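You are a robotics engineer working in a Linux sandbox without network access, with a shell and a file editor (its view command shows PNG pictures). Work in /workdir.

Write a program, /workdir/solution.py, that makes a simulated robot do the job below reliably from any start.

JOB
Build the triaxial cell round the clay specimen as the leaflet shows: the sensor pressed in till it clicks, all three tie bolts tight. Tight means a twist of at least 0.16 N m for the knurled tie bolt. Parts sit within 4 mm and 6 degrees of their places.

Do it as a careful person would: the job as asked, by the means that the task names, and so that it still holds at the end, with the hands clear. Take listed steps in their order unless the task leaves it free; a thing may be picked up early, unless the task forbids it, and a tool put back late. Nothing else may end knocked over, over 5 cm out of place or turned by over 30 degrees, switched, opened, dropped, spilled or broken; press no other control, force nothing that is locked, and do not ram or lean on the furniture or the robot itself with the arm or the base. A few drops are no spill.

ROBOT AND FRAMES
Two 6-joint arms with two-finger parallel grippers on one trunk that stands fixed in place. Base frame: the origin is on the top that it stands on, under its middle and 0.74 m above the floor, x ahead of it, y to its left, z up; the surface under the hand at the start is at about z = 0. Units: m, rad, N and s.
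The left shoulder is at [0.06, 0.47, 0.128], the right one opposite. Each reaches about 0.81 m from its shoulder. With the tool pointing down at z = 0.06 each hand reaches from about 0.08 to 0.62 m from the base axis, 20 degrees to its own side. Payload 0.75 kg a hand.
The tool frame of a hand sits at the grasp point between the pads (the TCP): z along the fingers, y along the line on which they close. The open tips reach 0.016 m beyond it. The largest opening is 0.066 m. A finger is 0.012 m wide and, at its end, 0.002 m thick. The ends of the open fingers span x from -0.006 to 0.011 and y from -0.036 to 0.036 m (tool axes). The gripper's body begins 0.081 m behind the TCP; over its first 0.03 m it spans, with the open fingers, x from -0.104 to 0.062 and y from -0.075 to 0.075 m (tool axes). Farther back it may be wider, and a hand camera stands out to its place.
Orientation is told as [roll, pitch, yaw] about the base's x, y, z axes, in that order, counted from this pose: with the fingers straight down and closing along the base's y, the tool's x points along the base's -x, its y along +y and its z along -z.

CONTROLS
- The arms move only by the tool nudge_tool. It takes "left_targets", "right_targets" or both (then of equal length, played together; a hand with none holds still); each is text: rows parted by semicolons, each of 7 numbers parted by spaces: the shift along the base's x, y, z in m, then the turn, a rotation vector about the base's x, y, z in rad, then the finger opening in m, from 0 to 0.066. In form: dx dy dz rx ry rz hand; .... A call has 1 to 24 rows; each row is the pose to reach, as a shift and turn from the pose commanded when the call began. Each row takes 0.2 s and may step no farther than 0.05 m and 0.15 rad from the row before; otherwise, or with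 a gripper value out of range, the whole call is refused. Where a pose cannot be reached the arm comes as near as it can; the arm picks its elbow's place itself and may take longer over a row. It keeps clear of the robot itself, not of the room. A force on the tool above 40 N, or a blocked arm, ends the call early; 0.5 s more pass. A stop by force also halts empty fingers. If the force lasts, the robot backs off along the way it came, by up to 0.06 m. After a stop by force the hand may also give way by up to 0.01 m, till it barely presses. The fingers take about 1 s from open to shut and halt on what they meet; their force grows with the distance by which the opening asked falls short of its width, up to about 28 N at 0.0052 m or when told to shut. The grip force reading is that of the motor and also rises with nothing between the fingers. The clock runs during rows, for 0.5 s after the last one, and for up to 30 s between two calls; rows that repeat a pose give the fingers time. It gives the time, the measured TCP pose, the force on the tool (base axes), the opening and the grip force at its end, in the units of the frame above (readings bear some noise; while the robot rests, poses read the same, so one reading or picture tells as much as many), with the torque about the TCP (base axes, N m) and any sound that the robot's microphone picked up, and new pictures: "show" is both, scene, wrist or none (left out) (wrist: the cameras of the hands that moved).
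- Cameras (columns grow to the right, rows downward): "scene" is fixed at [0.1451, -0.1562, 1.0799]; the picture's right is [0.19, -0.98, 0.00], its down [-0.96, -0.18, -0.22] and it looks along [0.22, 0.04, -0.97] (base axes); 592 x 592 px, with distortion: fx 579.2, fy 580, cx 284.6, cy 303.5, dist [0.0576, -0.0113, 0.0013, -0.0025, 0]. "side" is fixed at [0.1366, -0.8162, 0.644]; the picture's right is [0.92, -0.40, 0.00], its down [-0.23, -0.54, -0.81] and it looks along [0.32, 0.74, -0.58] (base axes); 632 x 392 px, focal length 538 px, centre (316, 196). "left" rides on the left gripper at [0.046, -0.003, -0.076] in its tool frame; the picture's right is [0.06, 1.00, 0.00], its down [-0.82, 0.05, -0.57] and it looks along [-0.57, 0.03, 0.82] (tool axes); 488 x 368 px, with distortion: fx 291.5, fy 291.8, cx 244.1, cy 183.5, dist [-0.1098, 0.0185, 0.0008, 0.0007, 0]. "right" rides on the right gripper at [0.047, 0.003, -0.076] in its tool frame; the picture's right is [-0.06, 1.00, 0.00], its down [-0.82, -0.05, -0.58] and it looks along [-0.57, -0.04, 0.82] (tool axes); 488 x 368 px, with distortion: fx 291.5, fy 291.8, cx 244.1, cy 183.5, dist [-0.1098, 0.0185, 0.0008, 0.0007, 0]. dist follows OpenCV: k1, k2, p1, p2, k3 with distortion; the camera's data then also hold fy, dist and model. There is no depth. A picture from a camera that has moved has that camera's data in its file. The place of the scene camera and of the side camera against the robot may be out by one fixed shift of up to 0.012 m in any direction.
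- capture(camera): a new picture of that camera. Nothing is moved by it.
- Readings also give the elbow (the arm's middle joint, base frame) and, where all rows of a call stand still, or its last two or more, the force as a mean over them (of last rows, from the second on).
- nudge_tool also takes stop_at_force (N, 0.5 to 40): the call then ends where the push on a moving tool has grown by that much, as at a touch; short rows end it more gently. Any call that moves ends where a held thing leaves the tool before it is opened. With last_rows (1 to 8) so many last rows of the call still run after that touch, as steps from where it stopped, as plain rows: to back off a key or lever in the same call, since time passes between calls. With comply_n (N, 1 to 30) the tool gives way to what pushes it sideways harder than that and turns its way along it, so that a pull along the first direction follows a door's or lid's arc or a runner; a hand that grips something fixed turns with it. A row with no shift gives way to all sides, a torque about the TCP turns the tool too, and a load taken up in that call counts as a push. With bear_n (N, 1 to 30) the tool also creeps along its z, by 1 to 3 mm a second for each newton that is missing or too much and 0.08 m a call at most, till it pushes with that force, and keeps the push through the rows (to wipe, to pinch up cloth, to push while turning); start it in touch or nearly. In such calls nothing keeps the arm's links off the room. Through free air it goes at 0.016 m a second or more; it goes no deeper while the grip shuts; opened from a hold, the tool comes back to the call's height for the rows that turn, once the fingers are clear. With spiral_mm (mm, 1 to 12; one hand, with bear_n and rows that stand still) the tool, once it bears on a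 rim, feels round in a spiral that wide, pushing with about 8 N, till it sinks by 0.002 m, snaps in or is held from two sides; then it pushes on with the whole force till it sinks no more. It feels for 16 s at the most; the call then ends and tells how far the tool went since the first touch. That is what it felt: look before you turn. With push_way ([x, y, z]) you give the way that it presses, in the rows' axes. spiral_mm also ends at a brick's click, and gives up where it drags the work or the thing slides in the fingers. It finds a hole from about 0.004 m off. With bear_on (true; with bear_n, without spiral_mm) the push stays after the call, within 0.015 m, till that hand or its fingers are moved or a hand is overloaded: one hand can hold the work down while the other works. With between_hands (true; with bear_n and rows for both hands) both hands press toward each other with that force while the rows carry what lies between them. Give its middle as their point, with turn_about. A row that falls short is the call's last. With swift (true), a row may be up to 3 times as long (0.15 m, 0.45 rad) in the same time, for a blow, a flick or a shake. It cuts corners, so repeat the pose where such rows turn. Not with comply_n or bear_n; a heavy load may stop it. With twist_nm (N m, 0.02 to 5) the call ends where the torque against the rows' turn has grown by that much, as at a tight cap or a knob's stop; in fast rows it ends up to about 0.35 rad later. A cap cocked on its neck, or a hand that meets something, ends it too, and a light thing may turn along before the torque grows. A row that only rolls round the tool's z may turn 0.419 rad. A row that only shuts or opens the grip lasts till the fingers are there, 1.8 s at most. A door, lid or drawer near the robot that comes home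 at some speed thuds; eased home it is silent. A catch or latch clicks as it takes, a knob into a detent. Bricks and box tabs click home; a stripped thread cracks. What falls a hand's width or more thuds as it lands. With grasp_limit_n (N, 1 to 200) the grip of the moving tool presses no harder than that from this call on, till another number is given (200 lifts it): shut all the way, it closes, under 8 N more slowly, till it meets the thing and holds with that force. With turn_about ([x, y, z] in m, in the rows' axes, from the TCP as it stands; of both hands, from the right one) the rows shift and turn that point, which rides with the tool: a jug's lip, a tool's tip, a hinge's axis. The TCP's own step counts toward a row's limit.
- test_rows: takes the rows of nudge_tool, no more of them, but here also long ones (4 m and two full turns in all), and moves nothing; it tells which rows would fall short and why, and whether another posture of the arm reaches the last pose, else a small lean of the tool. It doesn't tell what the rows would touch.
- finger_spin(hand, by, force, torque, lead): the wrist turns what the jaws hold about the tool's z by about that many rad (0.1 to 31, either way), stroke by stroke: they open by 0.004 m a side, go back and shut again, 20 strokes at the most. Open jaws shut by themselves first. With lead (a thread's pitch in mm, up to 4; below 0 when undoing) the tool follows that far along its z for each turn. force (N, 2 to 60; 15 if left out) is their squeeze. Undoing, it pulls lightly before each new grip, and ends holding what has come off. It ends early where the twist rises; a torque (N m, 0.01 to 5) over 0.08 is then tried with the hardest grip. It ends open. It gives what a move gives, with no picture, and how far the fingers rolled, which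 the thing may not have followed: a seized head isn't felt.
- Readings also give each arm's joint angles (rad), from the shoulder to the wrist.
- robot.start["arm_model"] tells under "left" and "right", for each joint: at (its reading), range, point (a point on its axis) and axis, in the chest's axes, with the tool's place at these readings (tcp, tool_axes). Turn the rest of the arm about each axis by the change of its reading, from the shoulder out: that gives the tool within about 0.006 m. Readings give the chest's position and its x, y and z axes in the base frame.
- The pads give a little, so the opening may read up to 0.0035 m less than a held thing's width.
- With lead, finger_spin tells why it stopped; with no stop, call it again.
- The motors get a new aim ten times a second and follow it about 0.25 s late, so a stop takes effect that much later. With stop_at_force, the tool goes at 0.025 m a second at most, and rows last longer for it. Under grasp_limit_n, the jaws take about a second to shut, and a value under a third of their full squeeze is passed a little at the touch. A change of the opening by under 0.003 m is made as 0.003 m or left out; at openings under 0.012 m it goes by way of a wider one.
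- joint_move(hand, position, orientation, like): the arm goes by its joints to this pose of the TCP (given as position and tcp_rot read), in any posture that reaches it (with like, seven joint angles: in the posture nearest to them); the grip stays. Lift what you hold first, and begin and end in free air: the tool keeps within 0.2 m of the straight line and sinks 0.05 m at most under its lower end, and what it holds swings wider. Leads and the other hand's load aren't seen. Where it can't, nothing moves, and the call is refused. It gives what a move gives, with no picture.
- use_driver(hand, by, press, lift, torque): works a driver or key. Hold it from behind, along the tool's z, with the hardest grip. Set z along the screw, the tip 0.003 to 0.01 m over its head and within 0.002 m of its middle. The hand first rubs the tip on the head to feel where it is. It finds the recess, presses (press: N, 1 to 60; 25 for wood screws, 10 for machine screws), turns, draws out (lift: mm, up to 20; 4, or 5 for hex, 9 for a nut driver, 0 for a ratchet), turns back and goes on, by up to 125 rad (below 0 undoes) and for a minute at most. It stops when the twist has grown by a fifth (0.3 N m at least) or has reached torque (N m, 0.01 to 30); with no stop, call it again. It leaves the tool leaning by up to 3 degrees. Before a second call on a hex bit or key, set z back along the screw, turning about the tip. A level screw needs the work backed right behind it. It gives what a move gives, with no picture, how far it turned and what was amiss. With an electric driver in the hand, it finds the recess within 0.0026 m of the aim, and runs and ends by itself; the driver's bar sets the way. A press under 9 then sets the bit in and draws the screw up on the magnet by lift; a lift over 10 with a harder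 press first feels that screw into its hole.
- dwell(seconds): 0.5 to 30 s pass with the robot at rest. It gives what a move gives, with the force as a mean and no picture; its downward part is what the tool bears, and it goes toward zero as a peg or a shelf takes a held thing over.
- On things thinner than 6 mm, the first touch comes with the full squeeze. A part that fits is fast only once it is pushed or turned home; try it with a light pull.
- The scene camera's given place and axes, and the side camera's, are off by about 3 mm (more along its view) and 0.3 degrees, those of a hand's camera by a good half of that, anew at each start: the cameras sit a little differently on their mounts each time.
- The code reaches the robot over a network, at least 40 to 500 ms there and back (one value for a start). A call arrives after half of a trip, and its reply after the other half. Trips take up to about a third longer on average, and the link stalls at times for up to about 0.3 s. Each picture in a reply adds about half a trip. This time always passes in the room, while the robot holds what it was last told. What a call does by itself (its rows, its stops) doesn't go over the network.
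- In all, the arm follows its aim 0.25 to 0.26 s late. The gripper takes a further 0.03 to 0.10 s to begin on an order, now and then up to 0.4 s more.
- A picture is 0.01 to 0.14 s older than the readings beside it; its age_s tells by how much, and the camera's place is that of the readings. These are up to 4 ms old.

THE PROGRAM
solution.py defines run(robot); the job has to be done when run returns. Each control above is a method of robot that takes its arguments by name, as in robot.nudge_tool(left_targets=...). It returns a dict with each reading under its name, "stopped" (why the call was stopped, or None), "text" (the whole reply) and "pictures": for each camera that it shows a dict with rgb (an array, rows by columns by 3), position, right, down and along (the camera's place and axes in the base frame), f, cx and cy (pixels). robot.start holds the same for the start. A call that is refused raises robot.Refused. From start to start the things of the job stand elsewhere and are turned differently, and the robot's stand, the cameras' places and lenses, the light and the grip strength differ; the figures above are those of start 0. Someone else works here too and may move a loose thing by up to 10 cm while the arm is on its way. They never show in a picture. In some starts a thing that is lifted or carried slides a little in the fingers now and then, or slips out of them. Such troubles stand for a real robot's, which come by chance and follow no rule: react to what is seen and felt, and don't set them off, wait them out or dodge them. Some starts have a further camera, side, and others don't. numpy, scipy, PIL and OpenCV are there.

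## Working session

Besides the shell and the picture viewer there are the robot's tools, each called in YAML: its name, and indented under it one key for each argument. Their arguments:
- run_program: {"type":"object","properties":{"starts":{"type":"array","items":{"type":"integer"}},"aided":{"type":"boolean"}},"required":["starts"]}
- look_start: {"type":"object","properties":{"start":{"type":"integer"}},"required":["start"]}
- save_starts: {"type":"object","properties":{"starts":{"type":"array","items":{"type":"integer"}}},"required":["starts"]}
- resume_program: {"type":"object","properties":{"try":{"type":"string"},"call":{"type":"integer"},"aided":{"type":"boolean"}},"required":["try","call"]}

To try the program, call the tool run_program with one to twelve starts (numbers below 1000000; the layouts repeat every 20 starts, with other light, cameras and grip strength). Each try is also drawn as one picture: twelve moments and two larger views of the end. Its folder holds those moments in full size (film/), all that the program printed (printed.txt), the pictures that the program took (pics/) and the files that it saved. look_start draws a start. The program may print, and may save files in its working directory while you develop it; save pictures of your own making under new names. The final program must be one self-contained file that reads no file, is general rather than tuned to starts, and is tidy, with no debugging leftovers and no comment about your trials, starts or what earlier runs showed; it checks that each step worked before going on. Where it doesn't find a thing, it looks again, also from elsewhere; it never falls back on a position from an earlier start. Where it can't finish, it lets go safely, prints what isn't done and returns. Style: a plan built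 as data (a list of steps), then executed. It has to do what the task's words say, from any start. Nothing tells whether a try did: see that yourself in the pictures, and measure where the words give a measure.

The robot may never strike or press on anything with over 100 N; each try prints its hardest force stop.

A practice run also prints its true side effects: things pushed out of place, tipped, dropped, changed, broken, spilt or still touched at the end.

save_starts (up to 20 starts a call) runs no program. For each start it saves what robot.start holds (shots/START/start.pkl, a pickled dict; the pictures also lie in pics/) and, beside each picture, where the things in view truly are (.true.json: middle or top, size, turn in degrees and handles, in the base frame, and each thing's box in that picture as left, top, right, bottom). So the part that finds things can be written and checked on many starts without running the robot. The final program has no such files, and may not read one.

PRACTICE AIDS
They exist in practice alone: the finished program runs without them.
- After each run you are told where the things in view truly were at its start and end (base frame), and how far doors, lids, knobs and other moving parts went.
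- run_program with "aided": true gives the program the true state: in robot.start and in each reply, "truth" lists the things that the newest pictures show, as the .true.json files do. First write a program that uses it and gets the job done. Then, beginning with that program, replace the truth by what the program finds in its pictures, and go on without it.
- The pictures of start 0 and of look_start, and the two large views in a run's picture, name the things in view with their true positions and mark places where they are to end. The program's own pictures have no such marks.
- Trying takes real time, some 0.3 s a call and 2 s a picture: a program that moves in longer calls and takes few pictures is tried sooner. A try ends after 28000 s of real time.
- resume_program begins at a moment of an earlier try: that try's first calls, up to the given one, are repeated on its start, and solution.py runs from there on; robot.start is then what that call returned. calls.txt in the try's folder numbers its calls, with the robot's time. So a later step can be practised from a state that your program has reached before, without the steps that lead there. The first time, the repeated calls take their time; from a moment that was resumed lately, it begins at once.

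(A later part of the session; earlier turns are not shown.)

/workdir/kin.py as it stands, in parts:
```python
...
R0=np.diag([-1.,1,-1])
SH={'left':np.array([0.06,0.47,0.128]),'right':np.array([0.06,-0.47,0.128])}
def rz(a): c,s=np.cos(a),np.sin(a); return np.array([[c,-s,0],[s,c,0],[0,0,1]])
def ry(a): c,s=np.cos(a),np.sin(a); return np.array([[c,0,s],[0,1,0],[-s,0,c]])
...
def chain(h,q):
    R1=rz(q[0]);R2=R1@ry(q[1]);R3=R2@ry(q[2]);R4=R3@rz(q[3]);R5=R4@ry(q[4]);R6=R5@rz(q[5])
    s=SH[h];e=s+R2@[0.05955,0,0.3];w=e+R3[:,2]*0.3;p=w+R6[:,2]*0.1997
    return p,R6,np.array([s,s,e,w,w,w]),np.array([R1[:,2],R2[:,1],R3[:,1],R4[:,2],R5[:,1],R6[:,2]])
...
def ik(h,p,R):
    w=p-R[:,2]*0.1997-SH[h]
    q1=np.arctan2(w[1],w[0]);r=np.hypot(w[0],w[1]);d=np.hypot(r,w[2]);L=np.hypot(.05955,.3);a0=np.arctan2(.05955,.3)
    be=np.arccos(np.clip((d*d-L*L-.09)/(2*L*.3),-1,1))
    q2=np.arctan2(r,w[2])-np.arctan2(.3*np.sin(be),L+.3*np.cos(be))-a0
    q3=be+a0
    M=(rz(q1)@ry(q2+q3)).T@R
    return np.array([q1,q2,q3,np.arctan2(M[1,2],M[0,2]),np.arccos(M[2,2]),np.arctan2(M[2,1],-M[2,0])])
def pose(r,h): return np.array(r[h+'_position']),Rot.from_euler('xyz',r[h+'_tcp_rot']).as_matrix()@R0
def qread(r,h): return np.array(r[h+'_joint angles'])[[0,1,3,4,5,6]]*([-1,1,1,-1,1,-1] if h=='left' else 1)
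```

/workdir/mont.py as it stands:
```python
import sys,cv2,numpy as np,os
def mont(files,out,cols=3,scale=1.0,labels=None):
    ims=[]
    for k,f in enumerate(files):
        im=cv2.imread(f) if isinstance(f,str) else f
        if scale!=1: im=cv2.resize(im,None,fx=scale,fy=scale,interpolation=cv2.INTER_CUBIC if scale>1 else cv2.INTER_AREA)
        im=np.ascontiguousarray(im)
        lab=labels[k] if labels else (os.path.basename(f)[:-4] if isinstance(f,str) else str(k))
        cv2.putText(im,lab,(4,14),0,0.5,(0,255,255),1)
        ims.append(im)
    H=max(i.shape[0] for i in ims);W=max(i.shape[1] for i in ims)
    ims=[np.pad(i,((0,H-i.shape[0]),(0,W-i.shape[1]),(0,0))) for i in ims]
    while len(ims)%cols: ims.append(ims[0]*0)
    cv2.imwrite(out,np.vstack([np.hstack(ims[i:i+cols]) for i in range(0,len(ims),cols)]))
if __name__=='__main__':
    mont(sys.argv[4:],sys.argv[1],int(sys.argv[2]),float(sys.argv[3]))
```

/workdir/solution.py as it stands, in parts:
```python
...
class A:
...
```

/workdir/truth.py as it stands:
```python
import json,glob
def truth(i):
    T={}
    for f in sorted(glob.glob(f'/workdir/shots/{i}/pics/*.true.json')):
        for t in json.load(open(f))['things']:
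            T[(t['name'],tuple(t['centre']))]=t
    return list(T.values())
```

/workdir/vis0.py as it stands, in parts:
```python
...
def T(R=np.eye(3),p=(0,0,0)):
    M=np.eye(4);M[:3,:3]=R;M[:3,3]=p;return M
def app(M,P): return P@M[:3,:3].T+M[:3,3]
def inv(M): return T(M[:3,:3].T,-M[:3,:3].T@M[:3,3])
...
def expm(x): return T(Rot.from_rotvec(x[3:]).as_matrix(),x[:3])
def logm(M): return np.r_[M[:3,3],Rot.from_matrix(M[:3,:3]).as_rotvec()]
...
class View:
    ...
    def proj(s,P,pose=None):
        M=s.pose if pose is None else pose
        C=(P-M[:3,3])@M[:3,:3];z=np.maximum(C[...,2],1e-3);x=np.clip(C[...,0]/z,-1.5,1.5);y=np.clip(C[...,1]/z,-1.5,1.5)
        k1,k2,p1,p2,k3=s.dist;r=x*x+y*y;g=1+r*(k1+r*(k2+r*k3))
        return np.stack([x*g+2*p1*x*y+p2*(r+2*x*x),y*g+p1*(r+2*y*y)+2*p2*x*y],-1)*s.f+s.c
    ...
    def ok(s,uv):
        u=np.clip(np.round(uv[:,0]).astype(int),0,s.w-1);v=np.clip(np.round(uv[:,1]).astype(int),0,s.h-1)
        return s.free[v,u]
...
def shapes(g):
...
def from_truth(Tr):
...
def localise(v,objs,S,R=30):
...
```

```bash
cd /workdir; cat > arm2.py <<'E'
import os;os.environ['OPENBLAS_NUM_THREADS']='1'
from vis0 import *
import pickle
from scipy.optimize import least_squares
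np.set_printoptions(precision=1,suppress=True,linewidth=200)
DATA=pickle.load(open('arm.pkl','rb'))
def grav(h,q):
    p,R,pts,ax=chain(h,q);e=pts[2];w=pts[3]
    ms=[(0.8,(pts[0]+e)/2,2),(0.9,(e+w)/2,4),(1.0,w+R[:,2]*.09,6)]
    t=np.zeros(6)
    for m,c,n in ms: t[:n]+=np.cross(ax[:n],c-pts[:n])@[0,0,-9.81*m]
    return t
def model(h,q,x,terms):
    dq=np.zeros(6);i=0;A=np.eye(4);B=np.eye(4)
    for t in terms:
        y=x[i:i+6];i+=6
        if t=='off': dq+=y
        if t=='grav': dq+=y*grav(h,q)/[1,3,2,1,1,1]
        if t=='sgn': dq+=y*np.tanh(grav(h,q)/.05)
        if t=='lin': dq+=y*(q-[0,0,1.3,0,1.7,0])
        if t=='sin': dq+=y*np.sin(q)
        if t=='cos': dq+=y*np.cos(q)
        if t=='tool': B=expm(y)
        if t=='base': A=T(p=SH[h])@expm(y)@T(p=-SH[h])
    p,R,_,_=chain(h,q+dq)
    return A@T(R,p)@B
for terms in (['tool'],['off','tool'],['off','tool','grav'],['off','tool','base'],['off','tool','lin'],['off','tool','grav','sgn'],['off','tool','grav','base'],['off','tool','grav','lin'],['off','tool','grav','lin','base','sin','cos']):
    print(terms);allr=[]
    for s,h,X,rows in DATA[2:]:
        Ws=[np.linalg.cholesky(np.linalg.inv(np.linalg.inv(r[4])*4+np.diag([.0003]*3+[.001]*3)**2)).T for r in rows]
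        def res(x): return np.r_[np.concatenate([W@logm(inv(r[5])@model(h,r[0],x,terms)@X) for r,W in zip(rows,Ws)]),x/.03]
        o=least_squares(res,np.zeros(6*len(terms)),loss='soft_l1',max_nfev=15,x_scale=.01)
        E=[]
        for r in rows:
            M=model(h,r[0],o.x,terms);Tt=r[5]@inv(X);E.append(np.r_[Tt[:3,3]-M[:3,3],Rot.from_matrix(Tt[:3,:3]@M[:3,:3].T).as_rotvec()])
        allr+=E
        if terms in(['off','tool','grav'],['off','tool']): print('  ',s,h,o.x*1000,np.median(np.abs(E),0)*1480)
    print('   resid',np.median(np.abs(allr),0)*1480)
E
time python3 arm2.py
```

```text
['tool']
   resid [ 2.1  2.7  1.7 15.  10.7  5. ]
['off', 'tool']
   1 left [  5.7  -4.7   4.5 -25.   -9.3  -6.5   1.8   1.4  -0.1   0.3  -3.6  -6.5] [0.8 0.8 0.7 2.6 2.3 1.1]
   1 right [-28.6   2.  -10.7  69.6  19.4   1.8   3.2   2.3  -1.6  -2.6  -6.3   1.8] [1.  0.4 0.7 1.9 1.2 1.6]
   7 left [-7.7  0.3 -1.6 10.5 -8.1 -1.3  1.7  0.4 -1.4 -4.7  0.4 -1.3] [1.5 1.2 1.2 5.6 3.6 1.9]
   7 right [ -2.5  -0.3   5.8  13.2  -7.  -27.5   0.9   0.3  -3.7  -0.1  -0.  -27.5] [0.7 0.5 0.6 1.6 2.7 0.9]
   16 left [ -6.8  -2.2  -3.5  -0.9 -23.1 -40.4   1.3  -1.7  -0.9  -3.1  -7.3 -40.4] [1.6 2.1 2.1 4.2 2.8 1.6]
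   16 right [ 16.1  -6.6   6.1  -5.8 -36.1   2.1   3.3  -1.8  -2.4  -2.8  -7.4   2.1] [2.4 2.1 1.8 3.  5.  1.1]
   resid [1.2 0.9 0.9 2.7 2.8 1.2]
['off', 'tool', 'grav']
   1 left [  5.6  -5.3   9.5 -24.9  -9.8  -6.5   1.7   1.3  -0.2   0.3  -3.5  -6.5   0.    0.1  -2.    0.6  -0.8   0. ] [0.7 0.8 0.6 2.5 2.5 0.9]
   1 right [-28.6   2.7   3.4  70.   19.3   1.9   3.1   2.2  -1.7  -2.2  -6.7   1.9   0.   -0.4  -6.5   5.5  -2.1   0. ] [1.  0.4 0.6 1.8 1.5 1.6]
   7 left [-8.  -2.4 -4.9 10.8 -8.3 -1.6  1.5  0.5 -1.5 -4.3  0.7 -1.6  0.   1.   1.9  0.9 -0.6  0. ] [1.4 1.2 0.9 6.  3.4 2.2]
   7 right [ -2.5   0.5   2.7  13.3  -7.5 -27.5   0.9   0.3  -3.9  -0.1   0.1 -27.5  -0.   -0.2   1.6  -3.7  -2.4   0. ] [0.7 0.4 0.7 1.8 2.6 1. ]
   16 left [ -6.4 -10.9  25.8  -5.8 -21.3 -39.5   0.7  -0.6  -0.6  -6.3 -10.9 -39.5   0.    1.6 -10.2  13.6   1.1   0. ] [1.3 1.2 1.2 4.3 2.4 1.4]
   16 right [ 16.7 -21.4  -4.3  -5.3 -36.7   2.5   2.6  -1.2  -2.4  -2.9  -6.5   2.5   0.    5.6   6.9   6.6  -2.5   0. ] [1.8 2.  1.1 3.3 4.6 1.1]
   resid [1.2 0.9 0.8 2.7 2.7 1.2]
['off', 'tool', 'base']
   resid [0.5 0.4 0.6 1.4 1.6 0.9]
['off', 'tool', 'lin']
   resid [1.  0.9 0.8 2.7 2.7 1.4]
['off', 'tool', 'grav', 'sgn']
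   resid [1.1 0.9 0.8 2.8 2.9 1.1]
['off', 'tool', 'grav', 'base']
   resid [0.5 0.4 0.6 1.5 1.5 0.9]
['off', 'tool', 'grav', 'lin']
   resid [1.  0.8 0.9 2.7 2.8 1.4]
['off', 'tool', 'grav', 'lin', 'base', 'sin', 'cos']
   resid [0.4 0.4 0.5 1.3 1.5 0.8]
real	1m30.550s
user	1m30.467s
sys	0m0.040s
```

```bash
cd /workdir; sed -i "s/^for terms in .*/for terms in (['off','tool','base'],['off','tool','base','grav']):/; s/if terms in(\['off','tool','grav'\],\['off','tool'\])/if 1/" arm2.py; python3 arm2.py; cat > fr2.py <<'E'
from kin import *
import pickle,glob
np.set_printoptions(precision=1,suppress=True,linewidth=200)
for s in (1,7,16):
  st,L=pickle.load(open(f'runs/003_start{s}/log.pkl','rb'))
  for h in SH:
    G=[e for e in L if e[0]=='go' and e[1]==h][:1]
    for k,h,c,r in G:
        p,R=pose(r,h);print(s,h,(c[0]-p)*1000,Rot.from_matrix(c[1]@R.T).as_rotvec()*1000,(ik(h,*c)-ik(h,p,R))*1000,ik(h,p,R)-ik(h,*pose(st,h)))
E
python3 fr2.py
```

```text
['off', 'tool', 'base']
   1 left [  4.4   0.7   4.9 -25.7 -12.8  -5.2   0.6   0.9   0.4  -0.8  -0.8  -5.2  -2.2   0.9   1.   -2.4  -4.3   4.4] [0.6 0.4 0.6 1.  1.4 0.7]
   1 right [-10.9   1.5  -0.7  69.3   8.4   3.8   1.1   1.8  -1.2  -2.7  -3.    3.8   0.6  -3.5   2.4   3.    1.2 -10.9] [0.4 0.3 0.4 1.6 1.3 1.6]
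   7 left [ -1.5   3.4  -2.4   9.4 -10.2   0.4   0.6   0.8  -1.6  -1.7   2.8   0.4  -3.    0.4   0.6   1.7  -4.7  -1.5] [0.8 0.6 0.5 3.1 2.2 1.9]
   7 right [ -2.3   3.    5.8  16.1  -7.4 -28.1   1.2  -0.1  -3.   -2.4  -0.7 -28.1  -0.1   0.1   0.9  -0.1  -6.6  -2.3] [0.3 0.3 0.5 1.  1.1 0.6]
   16 left [ -2.   -8.8  -5.6   2.4 -22.2 -38.   -2.3   0.2  -0.5  -3.8  -4.  -38.   -4.    1.1  -3.1  -4.   11.5  -2. ] [0.9 1.  1.  4.2 2.5 1.8]
   16 right [ -1.    9.2  -7.   -5.4 -35.5  -6.6   0.9  -1.6  -2.2  -1.2  -2.   -6.6 -10.3   2.    0.4   2.   -5.2  -1. ] [0.5 0.4 0.7 1.3 1.7 0.9]
   resid [0.5 0.4 0.6 1.4 1.6 0.9]
['off', 'tool', 'base', 'grav']
   1 left [  4.4   2.    2.3 -25.7 -12.4  -5.2   0.7   0.9   0.5  -0.6  -1.   -5.2  -2.3   1.1   1.1  -2.   -4.    4.4   0.   -0.4   0.8  -0.2  -0.3   0. ] [0.6 0.4 0.5 1.1 1.2 0.7]
   1 right [-10.8   0.8  -1.5  69.5  15.3   4.8   1.1   2.4  -1.5  -2.3  -3.5   4.8   1.2  -3.4   0.2   2.6   1.2 -10.8  -0.    0.3  -3.    0.7   0.6   0. ] [0.4 0.3 0.5 1.3 1.1 1.1]
   7 left [ -1.4   2.9 -11.6   9.3  -9.6   0.5   0.6   0.8  -1.9  -1.7   2.8   0.5  -3.1   0.5   0.3   2.6  -4.5  -1.4  -0.    0.1   3.9  -1.8  -3.2   0. ] [0.8 0.6 0.6 2.7 2.4 1.8]
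   7 right [ -2.3   1.4   8.3  16.2  -7.6 -28.1   1.2  -0.2  -3.6  -2.6  -0.8 -28.1  -0.1   0.1   0.4  -1.5  -6.2  -2.3   0.    0.1  -1.   -3.    0.2   0. ] [0.4 0.3 0.5 1.  1.1 0.6]
   16 left [ -1.7  -3.   -0.6   1.9 -20.3 -38.   -2.    0.3  -1.5  -4.6  -5.  -38.   -4.4   0.6  -3.3  -3.2  10.2  -1.8   0.   -1.   -3.5   0.   -1.3   0. ] [1.  0.9 1.  3.5 2.6 2.1]
   16 right [ -0.8   8.2 -24.3  -5.8 -34.8  -6.4   0.9  -1.6  -2.2  -1.2  -2.2  -6.4 -10.2   2.    0.2   2.2  -4.8  -0.8   0.    0.6   7.8  -0.2  -4.2   0. ] [0.5 0.4 0.7 1.4 1.7 0.8]
   resid [0.5 0.4 0.6 1.5 1.5 0.9]
1 left [ 2.1 -0.5 -3.2] [23.  2.  2.] [-25.6  -9.8  18.2  17.8 -24.3 -21.6] [ 1.7 -0.6  0.5 -0.   0.1  1.7]
1 right [ 2.6 -0.6 -3.9] [-31.   -5.   -1.9] [ 23.9 -13.5  23.3 -18.  -36.2  19.7] [-1.9 -0.7  0.6  0.   0.1 -1.9]
7 left [ 2.1  2.1 -4.1] [19. -3.  2.] [-10.9  -5.1  18.   11.3 -29.   -9.1] [ 1.7 -0.6  0.5 -0.   0.1  1.7]
7 right [ 1.9 -2.1 -5.5] [-30.   -5.   -1.9] [ 15.9 -12.8  28.4 -17.5 -41.2  11.8] [-1.9 -0.7  0.7  0.   0.1 -1.9]
16 left [ 1.6  3.8 -3.2] [26. -2.  2.] [ -8.9  -4.   13.9  17.1 -30.4  -5. ] [ 1.7 -0.7  0.6 -0.   0.1  1.7]
16 right [ 1.8 -0.7 -3.5] [-17.   3.  -0.] [ 17.5  -4.8  15.7 -14.5 -21.5  12.6] [-1.7 -0.6  0.5  0.   0.1 -1.7]
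```

```bash
cd /workdir
cat kin.py > solution.py; cat >> solution.py <<'E'
D=np.array([3,17,9,4,5.5,4])*1e-3
class A:
    def __init__(s,robot):
        s.r=robot; s.last=robot.start; s.op={'left':0.066,'right':0.066};s.e={h:np.zeros(6) for h in SH}
    def go(s,h,p,R,step=0.03,**kw):
        p0,Rc=pose(s.last,h);q0=ik(h,p0,Rc);pc,Rcc=chain(h,q0+s.e[h])[:2]
        d=np.array(p)-p0; w=Rot.from_matrix(R@Rc.T).as_rotvec()
        n=int(max(2,np.ceil(np.linalg.norm(d)/step),np.ceil(np.linalg.norm(w)/0.11)))
        rows=[];qp=q0;e=s.e[h]
        for i in range(1,n+1):
            q=ik(h,p0+d*i/n,Rot.from_rotvec(w*i/n).as_matrix()@Rc);e=np.where(abs(q-qp)>2e-4,D*np.sign(q-qp),e);qp=q
            a,B=chain(h,q+e)[:2];rows.append([*(a-pc),*Rot.from_matrix(B@Rcc.T).as_rotvec(),s.op[h]])
        rows+=rows[-1:]*2
        s.last=s.r.nudge_tool(**{h+'_targets':';'.join(' '.join('%.6f'%v for v in r) for r in rows)},**kw)
        p1,R1=pose(s.last,h);s.e[h]=e
        print(np.round(p,3),np.round((p1-p)*1000,1),np.round((ik(h,p1,R1)-q)*1000),s.last[h+'_ft_force'],s.last[h+'_opening'],s.last[h+'_gripper_force'],s.last['stopped'],[l for l in s.last['text'].split('\n') if not l.startswith(('left','right_','chest','time_s','right joints'))])
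    def tr(s):
        print([(t['centre'],t['yaw'],t['tilt']) for t in s.r.capture(camera='right')['truth'] if 'base' in t['name']])
def run(robot):
    a=A(robot);h='right'
    a.go('left',[0.25,0.4,0.28],R0)
    R=rz(np.radians(48))@ry(np.radians(-25))@R0
    c=np.array([.472,-.011,0])
    a.go(h,c+[-.08,-.08,.2],R);a.go(h,c+[0,0,.1],R);a.op[h]=.055;a.go(h,c+[0,0,.075],R);a.tr()
    a.go(h,c+[0,0,.046],R,0.01);a.tr()
    a.op[h]=0
    p,Rr=pose(a.last,h)
    a.go(h,p,Rr);a.go(h,p,Rr);a.tr()
    a.go(h,c+[-.02,-.02,.046],R,0.005);a.tr()
    a.go(h,c+[-.04,-.04,.046],R,0.005);a.tr()
    a.go(h,c+[-.04,-.04,.07],R,0.005);a.tr()
    a.go(h,c+[-.06,-.06,.07],R,0.005);a.tr()
    a.go(h,c+[-.06,-.06,.046],R,0.005);a.tr()
    a.op[h]=.055;p,Rr=pose(a.last,h);a.go(h,p,Rr);a.go(h,p,Rr);a.go(h,c+[-.06,-.06,.15],R);a.tr()
E
```

```text
(no output)
```

run_program:
  starts: [6]
  aided: true

```text
start 6: the program ran to its end; ended at 31 s after 24 calls; force stops 4, the hardest at 40 N; side effects: none; picture: runs/005_start6/film.png
truly, at the start (base frame, m): triaxial cell base middle [0.474, -0.037, 0.021], turned 4.0 degrees; porous stone middle [0.306, -0.075, 0.004], turned 31.0 degrees; clay specimen middle [0.284, 0.164, 0.035], turned 159.0 degrees; porous stone middle [0.444, 0.157, 0.004], turned -60.0 degrees; loading cap middle [0.514, 0.124, 0.008], turned 84.0 degrees; clear tube middle [0.268, 0.021, 0.066], turned 123.0 degrees; head plate middle [0.458, 0.358, 0.018], turned -13.0 degrees; loading ram middle [0.496, -0.329, 0.038], turned -137.0 degrees; pressure sensor middle [0.473, -0.268, 0.012], turned -133.0 degrees; knurled tie bolt middle [0.388, -0.253, 0.095], turned -113.0 degrees; knurled tie bolt middle [0.357, -0.327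, 0.095], turned -113.0 degrees; knurled tie bolt middle [0.326, -0.401, 0.095], turned -113.0 degrees; bolt rack middle [0.319, -0.311, 0.024], turned -113.0 degrees
truly, at the end (base frame, m): triaxial cell base middle [0.47, -0.041, 0.021], turned 7.0 degrees; porous stone middle [0.306, -0.075, 0.004], turned 31.0 degrees; clay specimen middle [0.284, 0.164, 0.035], turned 159.0 degrees; porous stone middle [0.444, 0.157, 0.004], turned -60.0 degrees; loading cap middle [0.514, 0.124, 0.008], turned 84.0 degrees; clear tube middle [0.268, 0.021, 0.066], turned 123.0 degrees; head plate middle [0.458, 0.358, 0.018], turned -13.0 degrees; loading ram middle [0.496, -0.329, 0.038], turned -137.0 degrees; pressure sensor middle [0.473, -0.268, 0.012], turned -133.0 degrees; knurled tie bolt middle [0.388, -0.253, 0.095], turned -113.0 degrees; knurled tie bolt middle [0.357, -0.327, 0.095], turned -113.0 degrees; knurled tie bolt middle [0.326, -0.401, 0.095], turned -113.0 degrees; bolt rack middle [0.319, -0.311, 0.024], turned -113.0 degrees; leaflet middle [0.725, -0.017, 0.133], turned -93.0 degrees
ings are from after the stop); the commanded pose is now the measured one']
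[([0.473, -0.038, 0.021], 5.0, 0)]
[ 0.432 -0.051  0.046] [36.8 33.2  0.3] [  -9.  145. -250.   -1.   68.   -9.] [-12.2, -12.8, -3.1] 0.0348 32.1 stopped in row 4 (right hand): the force on the tool passed its limit at 40 N (the readings are from after the stop); the commanded pose is now the measured one ['stops so far: 2, the hardest at 40 N', 'stopped in row 4 (right hand): the force on the tool passed its limit at 40 N (the readings are from after the stop); the commanded pose is now the measured one']
[([0.472, -0.039, 0.021], 6.0, 0)]
[ 0.432 -0.051  0.07 ] [ 34.5  31.3 -23.8] [  -9.  163. -189.    4.  -20.  -12.] [-11.2, -13.0, -2.6] 0.0346 32.5 stopped in row 4 (right hand): the force on the tool passed its limit at 40 N (the readings are from after the stop); the commanded pose is now the measured one ['stops so far: 3, the hardest at 40 N', 'stopped in row 4 (right hand): the force on the tool passed its limit at 40 N (the readings are from after the stop); the commanded pose is now the measured one']
[([0.471, -0.04, 0.021], 6.0, 0)]
[ 0.412 -0.071  0.07 ] [ 52.4  49.6 -23.9] [ -12.  234. -299.    3.    4.  -12.] [-9.1, -12.3, -1.1] 0.0346 32.5 stopped in row 5 (right hand): the force on the tool passed its limit at 40 N (the readings are from after the stop); the commanded pose is now the measured one ['stops so far: 4, the hardest at 40 N', 'stopped in row 5 (right hand): the force on the tool passed its limit at 40 N (the readings are from after the stop); the commanded pose is now the measured one']
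[([0.47, -0.041, 0.021], 7.0, 0)]
[ 0.412 -0.071  0.046] [35.1 29.7 -5.3] [ -14.  131. -199.   10.   34.  -21.] [4.9, 4.8, 2.9] 0.0 25.5 stopped in row 7 (right hand): the held thing left the tool; the commanded pose is now the measured one ['stops so far: 4, the hardest at 40 N', 'stopped in row 7 (right hand): the held thing left the tool; the commanded pose is now the measured one']
[([0.47, -0.041, 0.021], 7.0, 0)]
[ 0.447 -0.041  0.041] [ 1.9 -0.7  0.4] [-4.  1. -1.  2. -2. -1.] [2.5, 1.4, 0.2] 0.0548 0.0 None ['stops so far: 4, the hardest at 40 N']
[ 0.447 -0.041  0.041] [-1.8 -1.7 -1.2] [ 1.  0. -0. -3. 14.  3.] [-3.0, -4.7, -0.7] 0.0548 0.0 None ['stops so far: 4, the hardest at 40 N']
[ 0.412 -0.071  0.15 ] [ 3.   2.  -9.3] [ -1.  28. -16.  -4.   6.   1.] [3.4, 1.9, -5.2] 0.0548 0.0 None ['stops so far: 4, the hardest at 40 N']
[([0.47, -0.041, 0.021], 7.0, 0)]
```

```bash
cd /workdir; cut -c1-230 runs/005_start6/printed.txt | head -14; cd runs/005_start6/pics; ls | tr '\n' ' '; python3 ../../../mont.py /workdir/v/a.png 3 1 $(ls *right.png | sed -n '2,4p;7,9p')
```

```text
[0.25 0.4  0.28] [-2.1  1.1  4. ] [ 12.  -9.  -7. -11.  10.   8.] [7.3, -5.0, 4.8] 0.0659 0.0 None []
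[ 0.392 -0.091  0.2  ] [-1.1 -2.2 -4.7] [-10.   6.   1.  26.  14. -21.] [10.6, 12.5, 4.7] 0.0659 0.0 None []
[ 0.472 -0.011  0.1  ] [-1.1 -3.2 -3.5] [ -3.  -9.  28.   1. -16.  -3.] [-13.3, -15.1, -2.5] 0.0659 0.1 None []
[ 0.472 -0.011  0.075] [-0.9  0.6  0.5] [  3.  -6.  10.  -5. -11.   8.] [5.3, 3.5, 5.4] 0.0551 0.0 None []
[([0.474, -0.037, 0.021], 4.0, 0)]
[ 0.472 -0.011  0.046] [-0.6 -0.3  0.2] [-1. -4.  7.  5. -5. -1.] [3.1, 4.9, 5.2] 0.0551 0.0 None []
[([0.474, -0.037, 0.021], 4.0, 0)]
[ 0.471 -0.011  0.046] [ 3.  -2.   0.2] [ -6.   1.  -1.   0.  -1. -22.] [-2.2, -4.4, 5.7] 0.0348 33.1 None []
[ 0.471 -0.011  0.046] [ 2.9 -2.3  0.1] [-4.  1. -2. -7.  1. -6.] [9.7, 5.8, -8.1] 0.0348 33.3 None []
[([0.474, -0.037, 0.021], 4.0, 0)]
[ 0.452 -0.031  0.046] [19.6 15.8  0.4] [  -7.   79. -139.    0.   43.    3.] [-13.5, -13.8, -5.8] 0.0348 32.6 stopped in row 4 (right hand): the force on the tool passed its limit at 40 N (the readings are from after the stop); t
[([0.473, -0.038, 0.021], 5.0, 0)]
[ 0.432 -0.051  0.046] [36.8 33.2  0.3] [  -9.  145. -250.   -1.   68.   -9.] [-12.2, -12.8, -3.1] 0.0348 32.1 stopped in row 4 (right hand): the force on the tool passed its limit at 40 N (the readings are from after the stop); t
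[([0.472, -0.039, 0.021], 6.0, 0)]
000_left.json 000_left.png 000_right.json 000_right.png 000_scene.json 000_scene.png 000_side.json 000_side.png 006_right.json 006_right.png 009_right.json 009_right.png 012_right.json 012_right.png 015_right.json 015_right.png 017_right.json 017_right.png 019_right.json 019_right.png 022_right.json 022_right.png 024_right.json 024_right.png 029_right.json 029_right.png 
```

View /workdir/v/a.png

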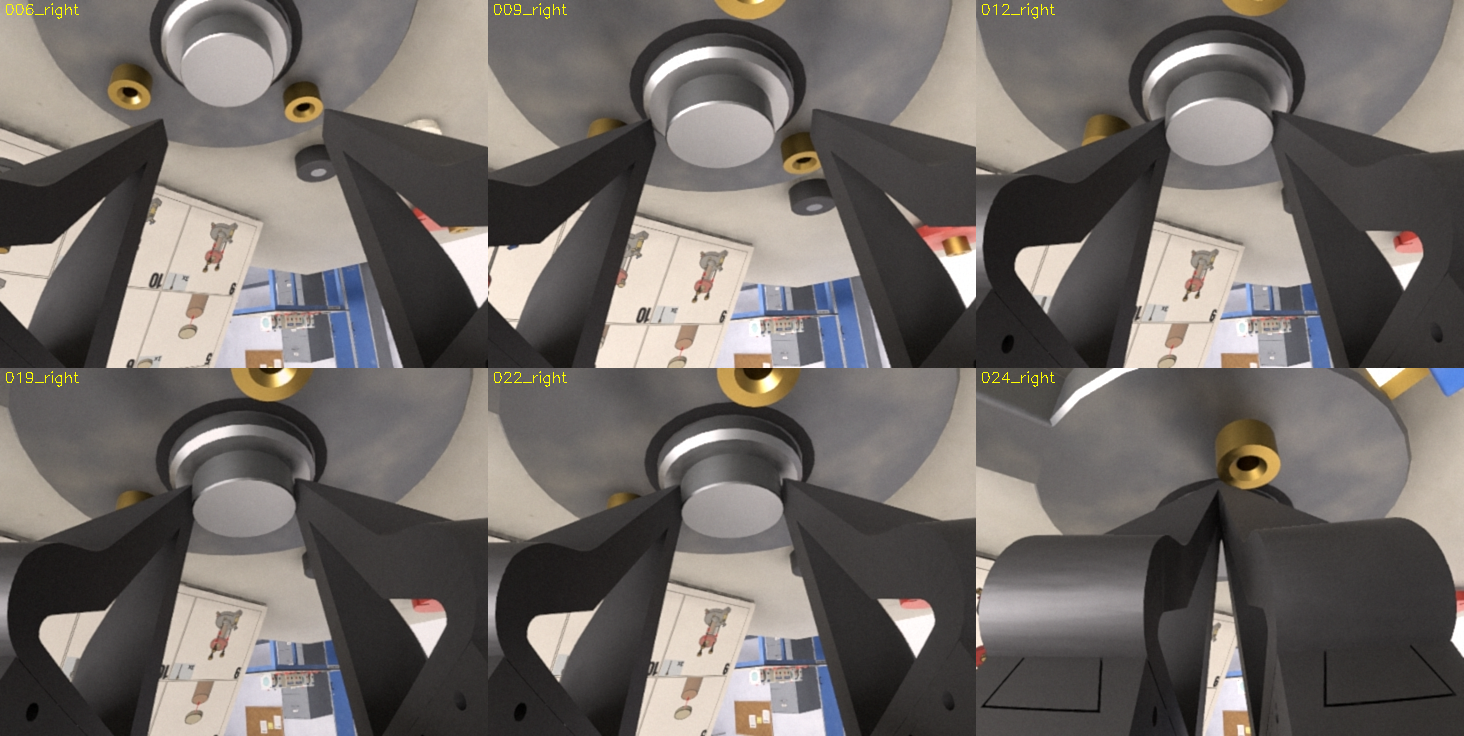

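```bash
cd /workdir
cat > col.py <<'E'
from vis0 import *
from truth import truth
import pickle,collections
np.set_printoptions(precision=2,suppress=True,linewidth=200)
G,sets=pickle.load(open('ba.pkl','rb'));G.update(pr=11,pch=6.5,rch=5);S=shapes(G)
views=[]
Xs={'left':[],'right':[]}
for i in range(20):
    st=pickle.load(open(f'shots/{i}/start.pkl','rb'));objs=from_truth(truth(i))
    for c in('scene','left','right'):
        v=View(st['pictures'][c],c)
        if c!='scene': Xs[c].append(logm(inv(T(*pose(st,c)[::-1]))@v.read))
        q=localise(v,objs,S,12 if c=='scene' else 35)
        if q>.45: views.append((v,objs,c=='scene'))
for c in Xs: print(np.mean(Xs[c],0)*1000,np.std(Xs[c],0)*1000)
for s,objs,o0,V in sets: views+=[(v,objs,False) for v in V[::4]]
spots=dict(base=[('disc',[.06,.02,.024]),('disc',[-.06,.0,.024]),('disc',[0,-.062,.024]),('ped',[0,0,.042]),('insert',[.007,.046,.034]),('insert',[-.007,.046,.034])],head=[('red',[.035,0,.018]),('red',[-.035,0,.018]),('boss',[.01,0,.036])],stone=[('stone',[0,0,.008])],
 clay=[('claytop',[0,0,.07]),('clayside',[0,0,.03])],cap=[('cap',[.012,0,.016]),('cap',[-.012,0,.016]),('capc',[0,0,.016])],tube=[('tube',[0,0,.066]),('tube',[0,0,.01]),('tube',[0,0,.12]),('around',[.07,0,0])],bolt=[('bolt',[0,0,.174]),('shaft',[0,0,.11])],ram=[('ramtop',[0,0,.075]),('ramshaft',[0,0,.03])],sensor=[('yellow',[0,0,.006])])
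D=collections.defaultdict(list)
for v,objs,sc in views:
    L=np.log(cv2.GaussianBlur(v.rgb.astype(np.float32),(0,0),.7)+4);F=np.dstack([L[...,0]-L[...,1],L[...,2]-L[...,1],L[...,1]])
    g=np.mgrid[.1:.5:.01,-.3:.4:.01].reshape(2,-1).T;uv=v.proj(np.c_[g,0*g[:,0]]);uv=uv[v.ok(uv)].astype(int);f=F[uv[:,1],uv[:,0]]
    if len(f)<50: continue
    f=f[f[:,2]>np.percentile(f[:,2],80)-.3];ref=np.median(f,0);D['ref',sc].append(ref)
    for k,M in objs:
        for n,p in spots[k]:
            uv=v.proj(app(M,np.array([p],float)))
            if v.ok(uv)[0]: x,y=np.round(uv[0]).astype(int);D[n,sc].append(F[y,x]-ref)
for k in sorted(D): A=np.array(D[k]);print(k,len(A),'a',np.percentile(A[:,0],[10,25,50,75,90]),'b',np.percentile(A[:,1],[10,25,50,75,90]),'l',np.percentile(A[:,2],[10,25,50,75,90]))
E
python3 col.py
```

```text
[  46.41   -2.86  -75.76 -489.87 -462.04 1459.81] [0.35 0.49 0.14 0.86 1.22 1.3 ]
[  46.34    2.69  -75.89 -469.2  -498.34 1574.7 ] [0.49 0.45 0.15 1.09 1.36 1.31]
('around', False) 47 a [-0.01 -0.    0.    0.01  0.12] b [-0.13 -0.02 -0.01 -0.    0.  ] l [-0.45 -0.1  -0.04  0.02  0.05]
('around', True) 20 a [-0.01 -0.   -0.    0.01  0.01] b [-0.02 -0.   -0.    0.01  0.07] l [-0.97 -0.21 -0.08 -0.04  0.02]
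('bolt', False) 69 a [0.03 0.04 0.1  0.16 0.16] b [-0.55 -0.51 -0.21 -0.05 -0.  ] l [-0.51 -0.34 -0.08  0.09  0.35]
('bolt', True) 60 a [0.15 0.15 0.16 0.17 0.18] b [-0.59 -0.58 -0.56 -0.55 -0.53] l [-0.38 -0.31 -0.23 -0.12 -0.01]
('boss', False) 37 a [0.08 0.16 0.17 0.2  0.23] b [-0.57 -0.55 -0.47 -0.4  -0.16] l [-0.41 -0.33 -0.19 -0.12  0.01]
('boss', True) 20 a [0.16 0.17 0.19 0.21 0.23] b [-0.55 -0.52 -0.5  -0.46 -0.44] l [-0.43 -0.38 -0.24 -0.19 -0.04]
('cap', False) 68 a [-0.02 -0.02 -0.01 -0.   -0.  ] b [0.05 0.05 0.06 0.07 0.08] l [-0.95 -0.92 -0.87 -0.81 -0.74]
('cap', True) 40 a [-0.03 -0.02 -0.01 -0.01  0.  ] b [0.05 0.06 0.07 0.08 0.09] l [-1.02 -0.99 -0.96 -0.94 -0.92]
('capc', False) 36 a [-0.03 -0.02 -0.02 -0.02 -0.01] b [0.05 0.06 0.06 0.07 0.07] l [-0.42 -0.2  -0.1  -0.02  0.11]
('capc', True) 20 a [-0.04 -0.03 -0.03 -0.02 -0.02] b [0.06 0.06 0.07 0.07 0.07] l [-0.33 -0.29 -0.24 -0.18 -0.1 ]
('clayside', False) 44 a [0.33 0.36 0.38 0.4  0.41] b [-0.37 -0.35 -0.33 -0.31 -0.3 ] l [-0.93 -0.76 -0.49 -0.23  0.01]
('clayside', True) 20 a [0.36 0.37 0.39 0.4  0.41] b [-0.35 -0.33 -0.31 -0.31 -0.3 ] l [-0.72 -0.44 -0.38 -0.34 -0.3 ]
('claytop', False) 42 a [0.36 0.38 0.38 0.39 0.39] b [-0.33 -0.32 -0.32 -0.3  -0.29] l [-0.44 -0.4  -0.38 -0.36 -0.35]
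('claytop', True) 20 a [0.36 0.37 0.39 0.4  0.4 ] b [-0.33 -0.32 -0.31 -0.31 -0.27] l [-0.44 -0.41 -0.38 -0.34 -0.33]
('disc', False) 233 a [-0.04 -0.03 -0.03 -0.02 -0.02] b [0.05 0.06 0.07 0.08 0.09] l [-0.61 -0.51 -0.43 -0.33 -0.21]
('disc', True) 60 a [-0.04 -0.04 -0.03 -0.02 -0.02] b [0.06 0.07 0.08 0.09 0.1 ] l [-1.04 -0.65 -0.58 -0.52 -0.48]
('insert', False) 143 a [0.1  0.11 0.13 0.15 0.16] b [-0.48 -0.46 -0.4  -0.32 -0.25] l [-0.4  -0.27 -0.14 -0.03  0.04]
('insert', True) 40 a [-0.02  0.05  0.11  0.12  0.14] b [-0.39 -0.34 -0.29 -0.12  0.07] l [-1.06 -0.71 -0.45 -0.33 -0.23]
('ped', False) 80 a [-0.03 -0.02 -0.02 -0.02 -0.01] b [0.05 0.05 0.06 0.06 0.07] l [-0.27 -0.14 -0.02  0.07  0.16]
('ped', True) 20 a [-0.04 -0.03 -0.03 -0.03 -0.02] b [0.06 0.06 0.07 0.07 0.08] l [-0.3  -0.27 -0.21 -0.13 -0.12]
('ramshaft', False) 38 a [-0.02 -0.02 -0.02 -0.01 -0.  ] b [-0.03 -0.02 -0.01 -0.01  0.  ] l [-0.55 -0.46 -0.41 -0.38 -0.33]
('ramshaft', True) 20 a [-0.03 -0.02 -0.01 -0.01 -0.01] b [-0.02 -0.01  0.    0.04  0.07] l [-0.5  -0.41 -0.38 -0.35 -0.3 ]
('ramtop', False) 37 a [-0.03 -0.02 -0.02 -0.    0.02] b [-0.    0.04  0.05  0.06  0.07] l [-0.2  -0.07  0.    0.14  0.33]
('ramtop', True) 20 a [-0.04 -0.03 -0.03 -0.02 -0.02] b [0.06 0.06 0.07 0.07 0.07] l [-0.57 -0.27 -0.16 -0.1   0.04]
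('red', False) 75 a [0.35 0.58 0.65 0.69 0.73] b [-0.35 -0.05 -0.03 -0.02 -0.01] l [-0.71 -0.57 -0.53 -0.49 -0.42]
('red', True) 40 a [0.61 0.65 0.68 0.73 0.74] b [-0.04 -0.03 -0.03 -0.02 -0.01] l [-0.65 -0.62 -0.57 -0.54 -0.49]
('ref', False) 108 a [-0.06 -0.03 -0.01  0.01  0.03] b [-0.11 -0.07 -0.05 -0.02  0.01] l [5.   5.07 5.13 5.21 5.28]
('ref', True) 20 a [-0.03 -0.02  0.    0.02  0.03] b [-0.1  -0.08 -0.06 -0.04 -0.01] l [5.   5.02 5.09 5.14 5.23]
('shaft', False) 87 a [-0.03 -0.02 -0.01  0.    0.12] b [-0.04 -0.01  0.01  0.02  0.03] l [-0.93 -0.6  -0.46 -0.36 -0.19]
('shaft', True) 60 a [-0.04 -0.03 -0.02 -0.    0.01] b [-0.02  0.    0.02  0.05  0.07] l [-0.72 -0.67 -0.56 -0.46 -0.39]
('stone', False) 71 a [-0.01  0.01  0.02  0.02  0.03] b [-0.05 -0.03 -0.02 -0.01 -0.  ] l [0.13 0.26 0.3  0.33 0.36]
('stone', True) 40 a [-0.01  0.01  0.02  0.02  0.02] b [-0.03 -0.03 -0.02 -0.01  0.03] l [0.16 0.31 0.34 0.35 0.37]
('tube', False) 118 a [-0.13 -0.12 -0.09 -0.08 -0.03] b [0.   0.04 0.07 0.08 0.09] l [-0.25 -0.15 -0.07  0.07  0.22]
('tube', True) 60 a [-0.09 -0.08 -0.03 -0.    0.  ] b [-0.01  0.    0.04  0.06  0.07] l [-1.   -0.23 -0.16 -0.06  0.  ]
('yellow', False) 43 a [0.04 0.07 0.11 0.17 0.18] b [-1.03 -0.98 -0.79 -0.54 -0.39] l [-0.32 -0.14  0.17  0.35  0.4 ]
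('yellow', True) 20 a [0.03 0.09 0.15 0.16 0.16] b [-1.1  -1.06 -0.97 -0.81 -0.63] l [-0.63  0.04  0.16  0.26  0.3 ]
```

```bash
cd /workdir; cat > arm3.py <<'E'
exec(open('arm2.py').read().split('for terms in')[0])
terms=['off','tool','base']
for mode in('cam','tcp','avg','joint'):
    allr=[]
    for s,h,X,rows in [DATA[i] for i in(2,3,5,7)]:
        Ws=[np.linalg.cholesky(np.linalg.inv(np.linalg.inv(r[4])*4+np.diag([.0003]*3+[.001]*3)**2)).T for r in rows]
        Q=[{'cam':r[0],'tcp':ik(h,*pose(r[6],h)),'avg':(r[0]+ik(h,*pose(r[6],h)))/2,'joint':qread(r[6],h)}[mode] for r in rows]
        def res(x): return np.r_[np.concatenate([W@logm(inv(r[5])@model(h,q,x,terms)@X) for r,W,q in zip(rows,Ws,Q)]),x/.03]
        o=least_squares(res,np.zeros(6*len(terms)),loss='soft_l1',max_nfev=12,x_scale=.01)
        for r,q in zip(rows,Q):
            M=model(h,q,o.x,terms);Tt=r[5]@inv(X);allr.append(np.r_[Tt[:3,3]-M[:3,3],Rot.from_matrix(Tt[:3,:3]@M[:3,:3].T).as_rotvec()])
    print(mode,np.round(np.median(np.abs(allr),0)*148000))
s,h,X,rows=DATA[5]
for r in rows[:5]: print((r[0]-qread(r[6],h))*1000,(ik(h,*pose(r[6],h))-qread(r[6],h))*1000)
for s,h,X,rows in DATA: print(s,h,logm(X)*1000)
E
python3 arm3.py
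```

```text
cam [ 48.  43.  68. 117. 139.  78.]
tcp [ 50.  44.  57. 134. 196. 109.]
avg [ 48.  43.  48. 114. 149.  75.]
joint [ 52.  50.  69. 151. 185. 148.]
[ 0.4 -0.9  0.3  0.4  0.4 -0.4] [ 1.1 -3.2  5.  -0.2 -3.3 -0.6]
[-0.1 -4.8  6.1  0.2 -3.4 -1.6] [ 0.7 -1.8  1.   0.  -2.2 -1.1]
[ 0.  -0.8  1.8  0.4 -2.   0.4] [ 1.  -0.3  1.3 -1.2 -1.7  1.2]
[-0.7 -0.9  0.3 -0.9 -0.9  0.4] [-0.2 -1.3  1.7 -0.3 -2.1  2. ]
[-2.   0.2 -1.8  0.1  1.1 -0.4] [-0.3 -0.1 -0.8  0.7  0.3  0.8]
0 left [  46.    -3.   -75.5 -490.  -461.6 1459.3]
0 right [  46.     2.4  -75.9 -469.  -497.7 1573.7]
1 left [  46.3   -2.5  -75.7 -490.8 -461.8 1458.4]
1 right [  46.1    2.5  -75.9 -468.9 -497.5 1573.2]
7 left [  46.2   -3.   -75.6 -490.3 -461.5 1458.7]
7 right [  46.8    2.4  -75.9 -469.1 -497.5 1573.8]
16 left [  46.6   -2.5  -75.9 -492.5 -462.  1461.2]
16 right [  46.1    2.8  -75.9 -470.  -499.9 1573.5]
```

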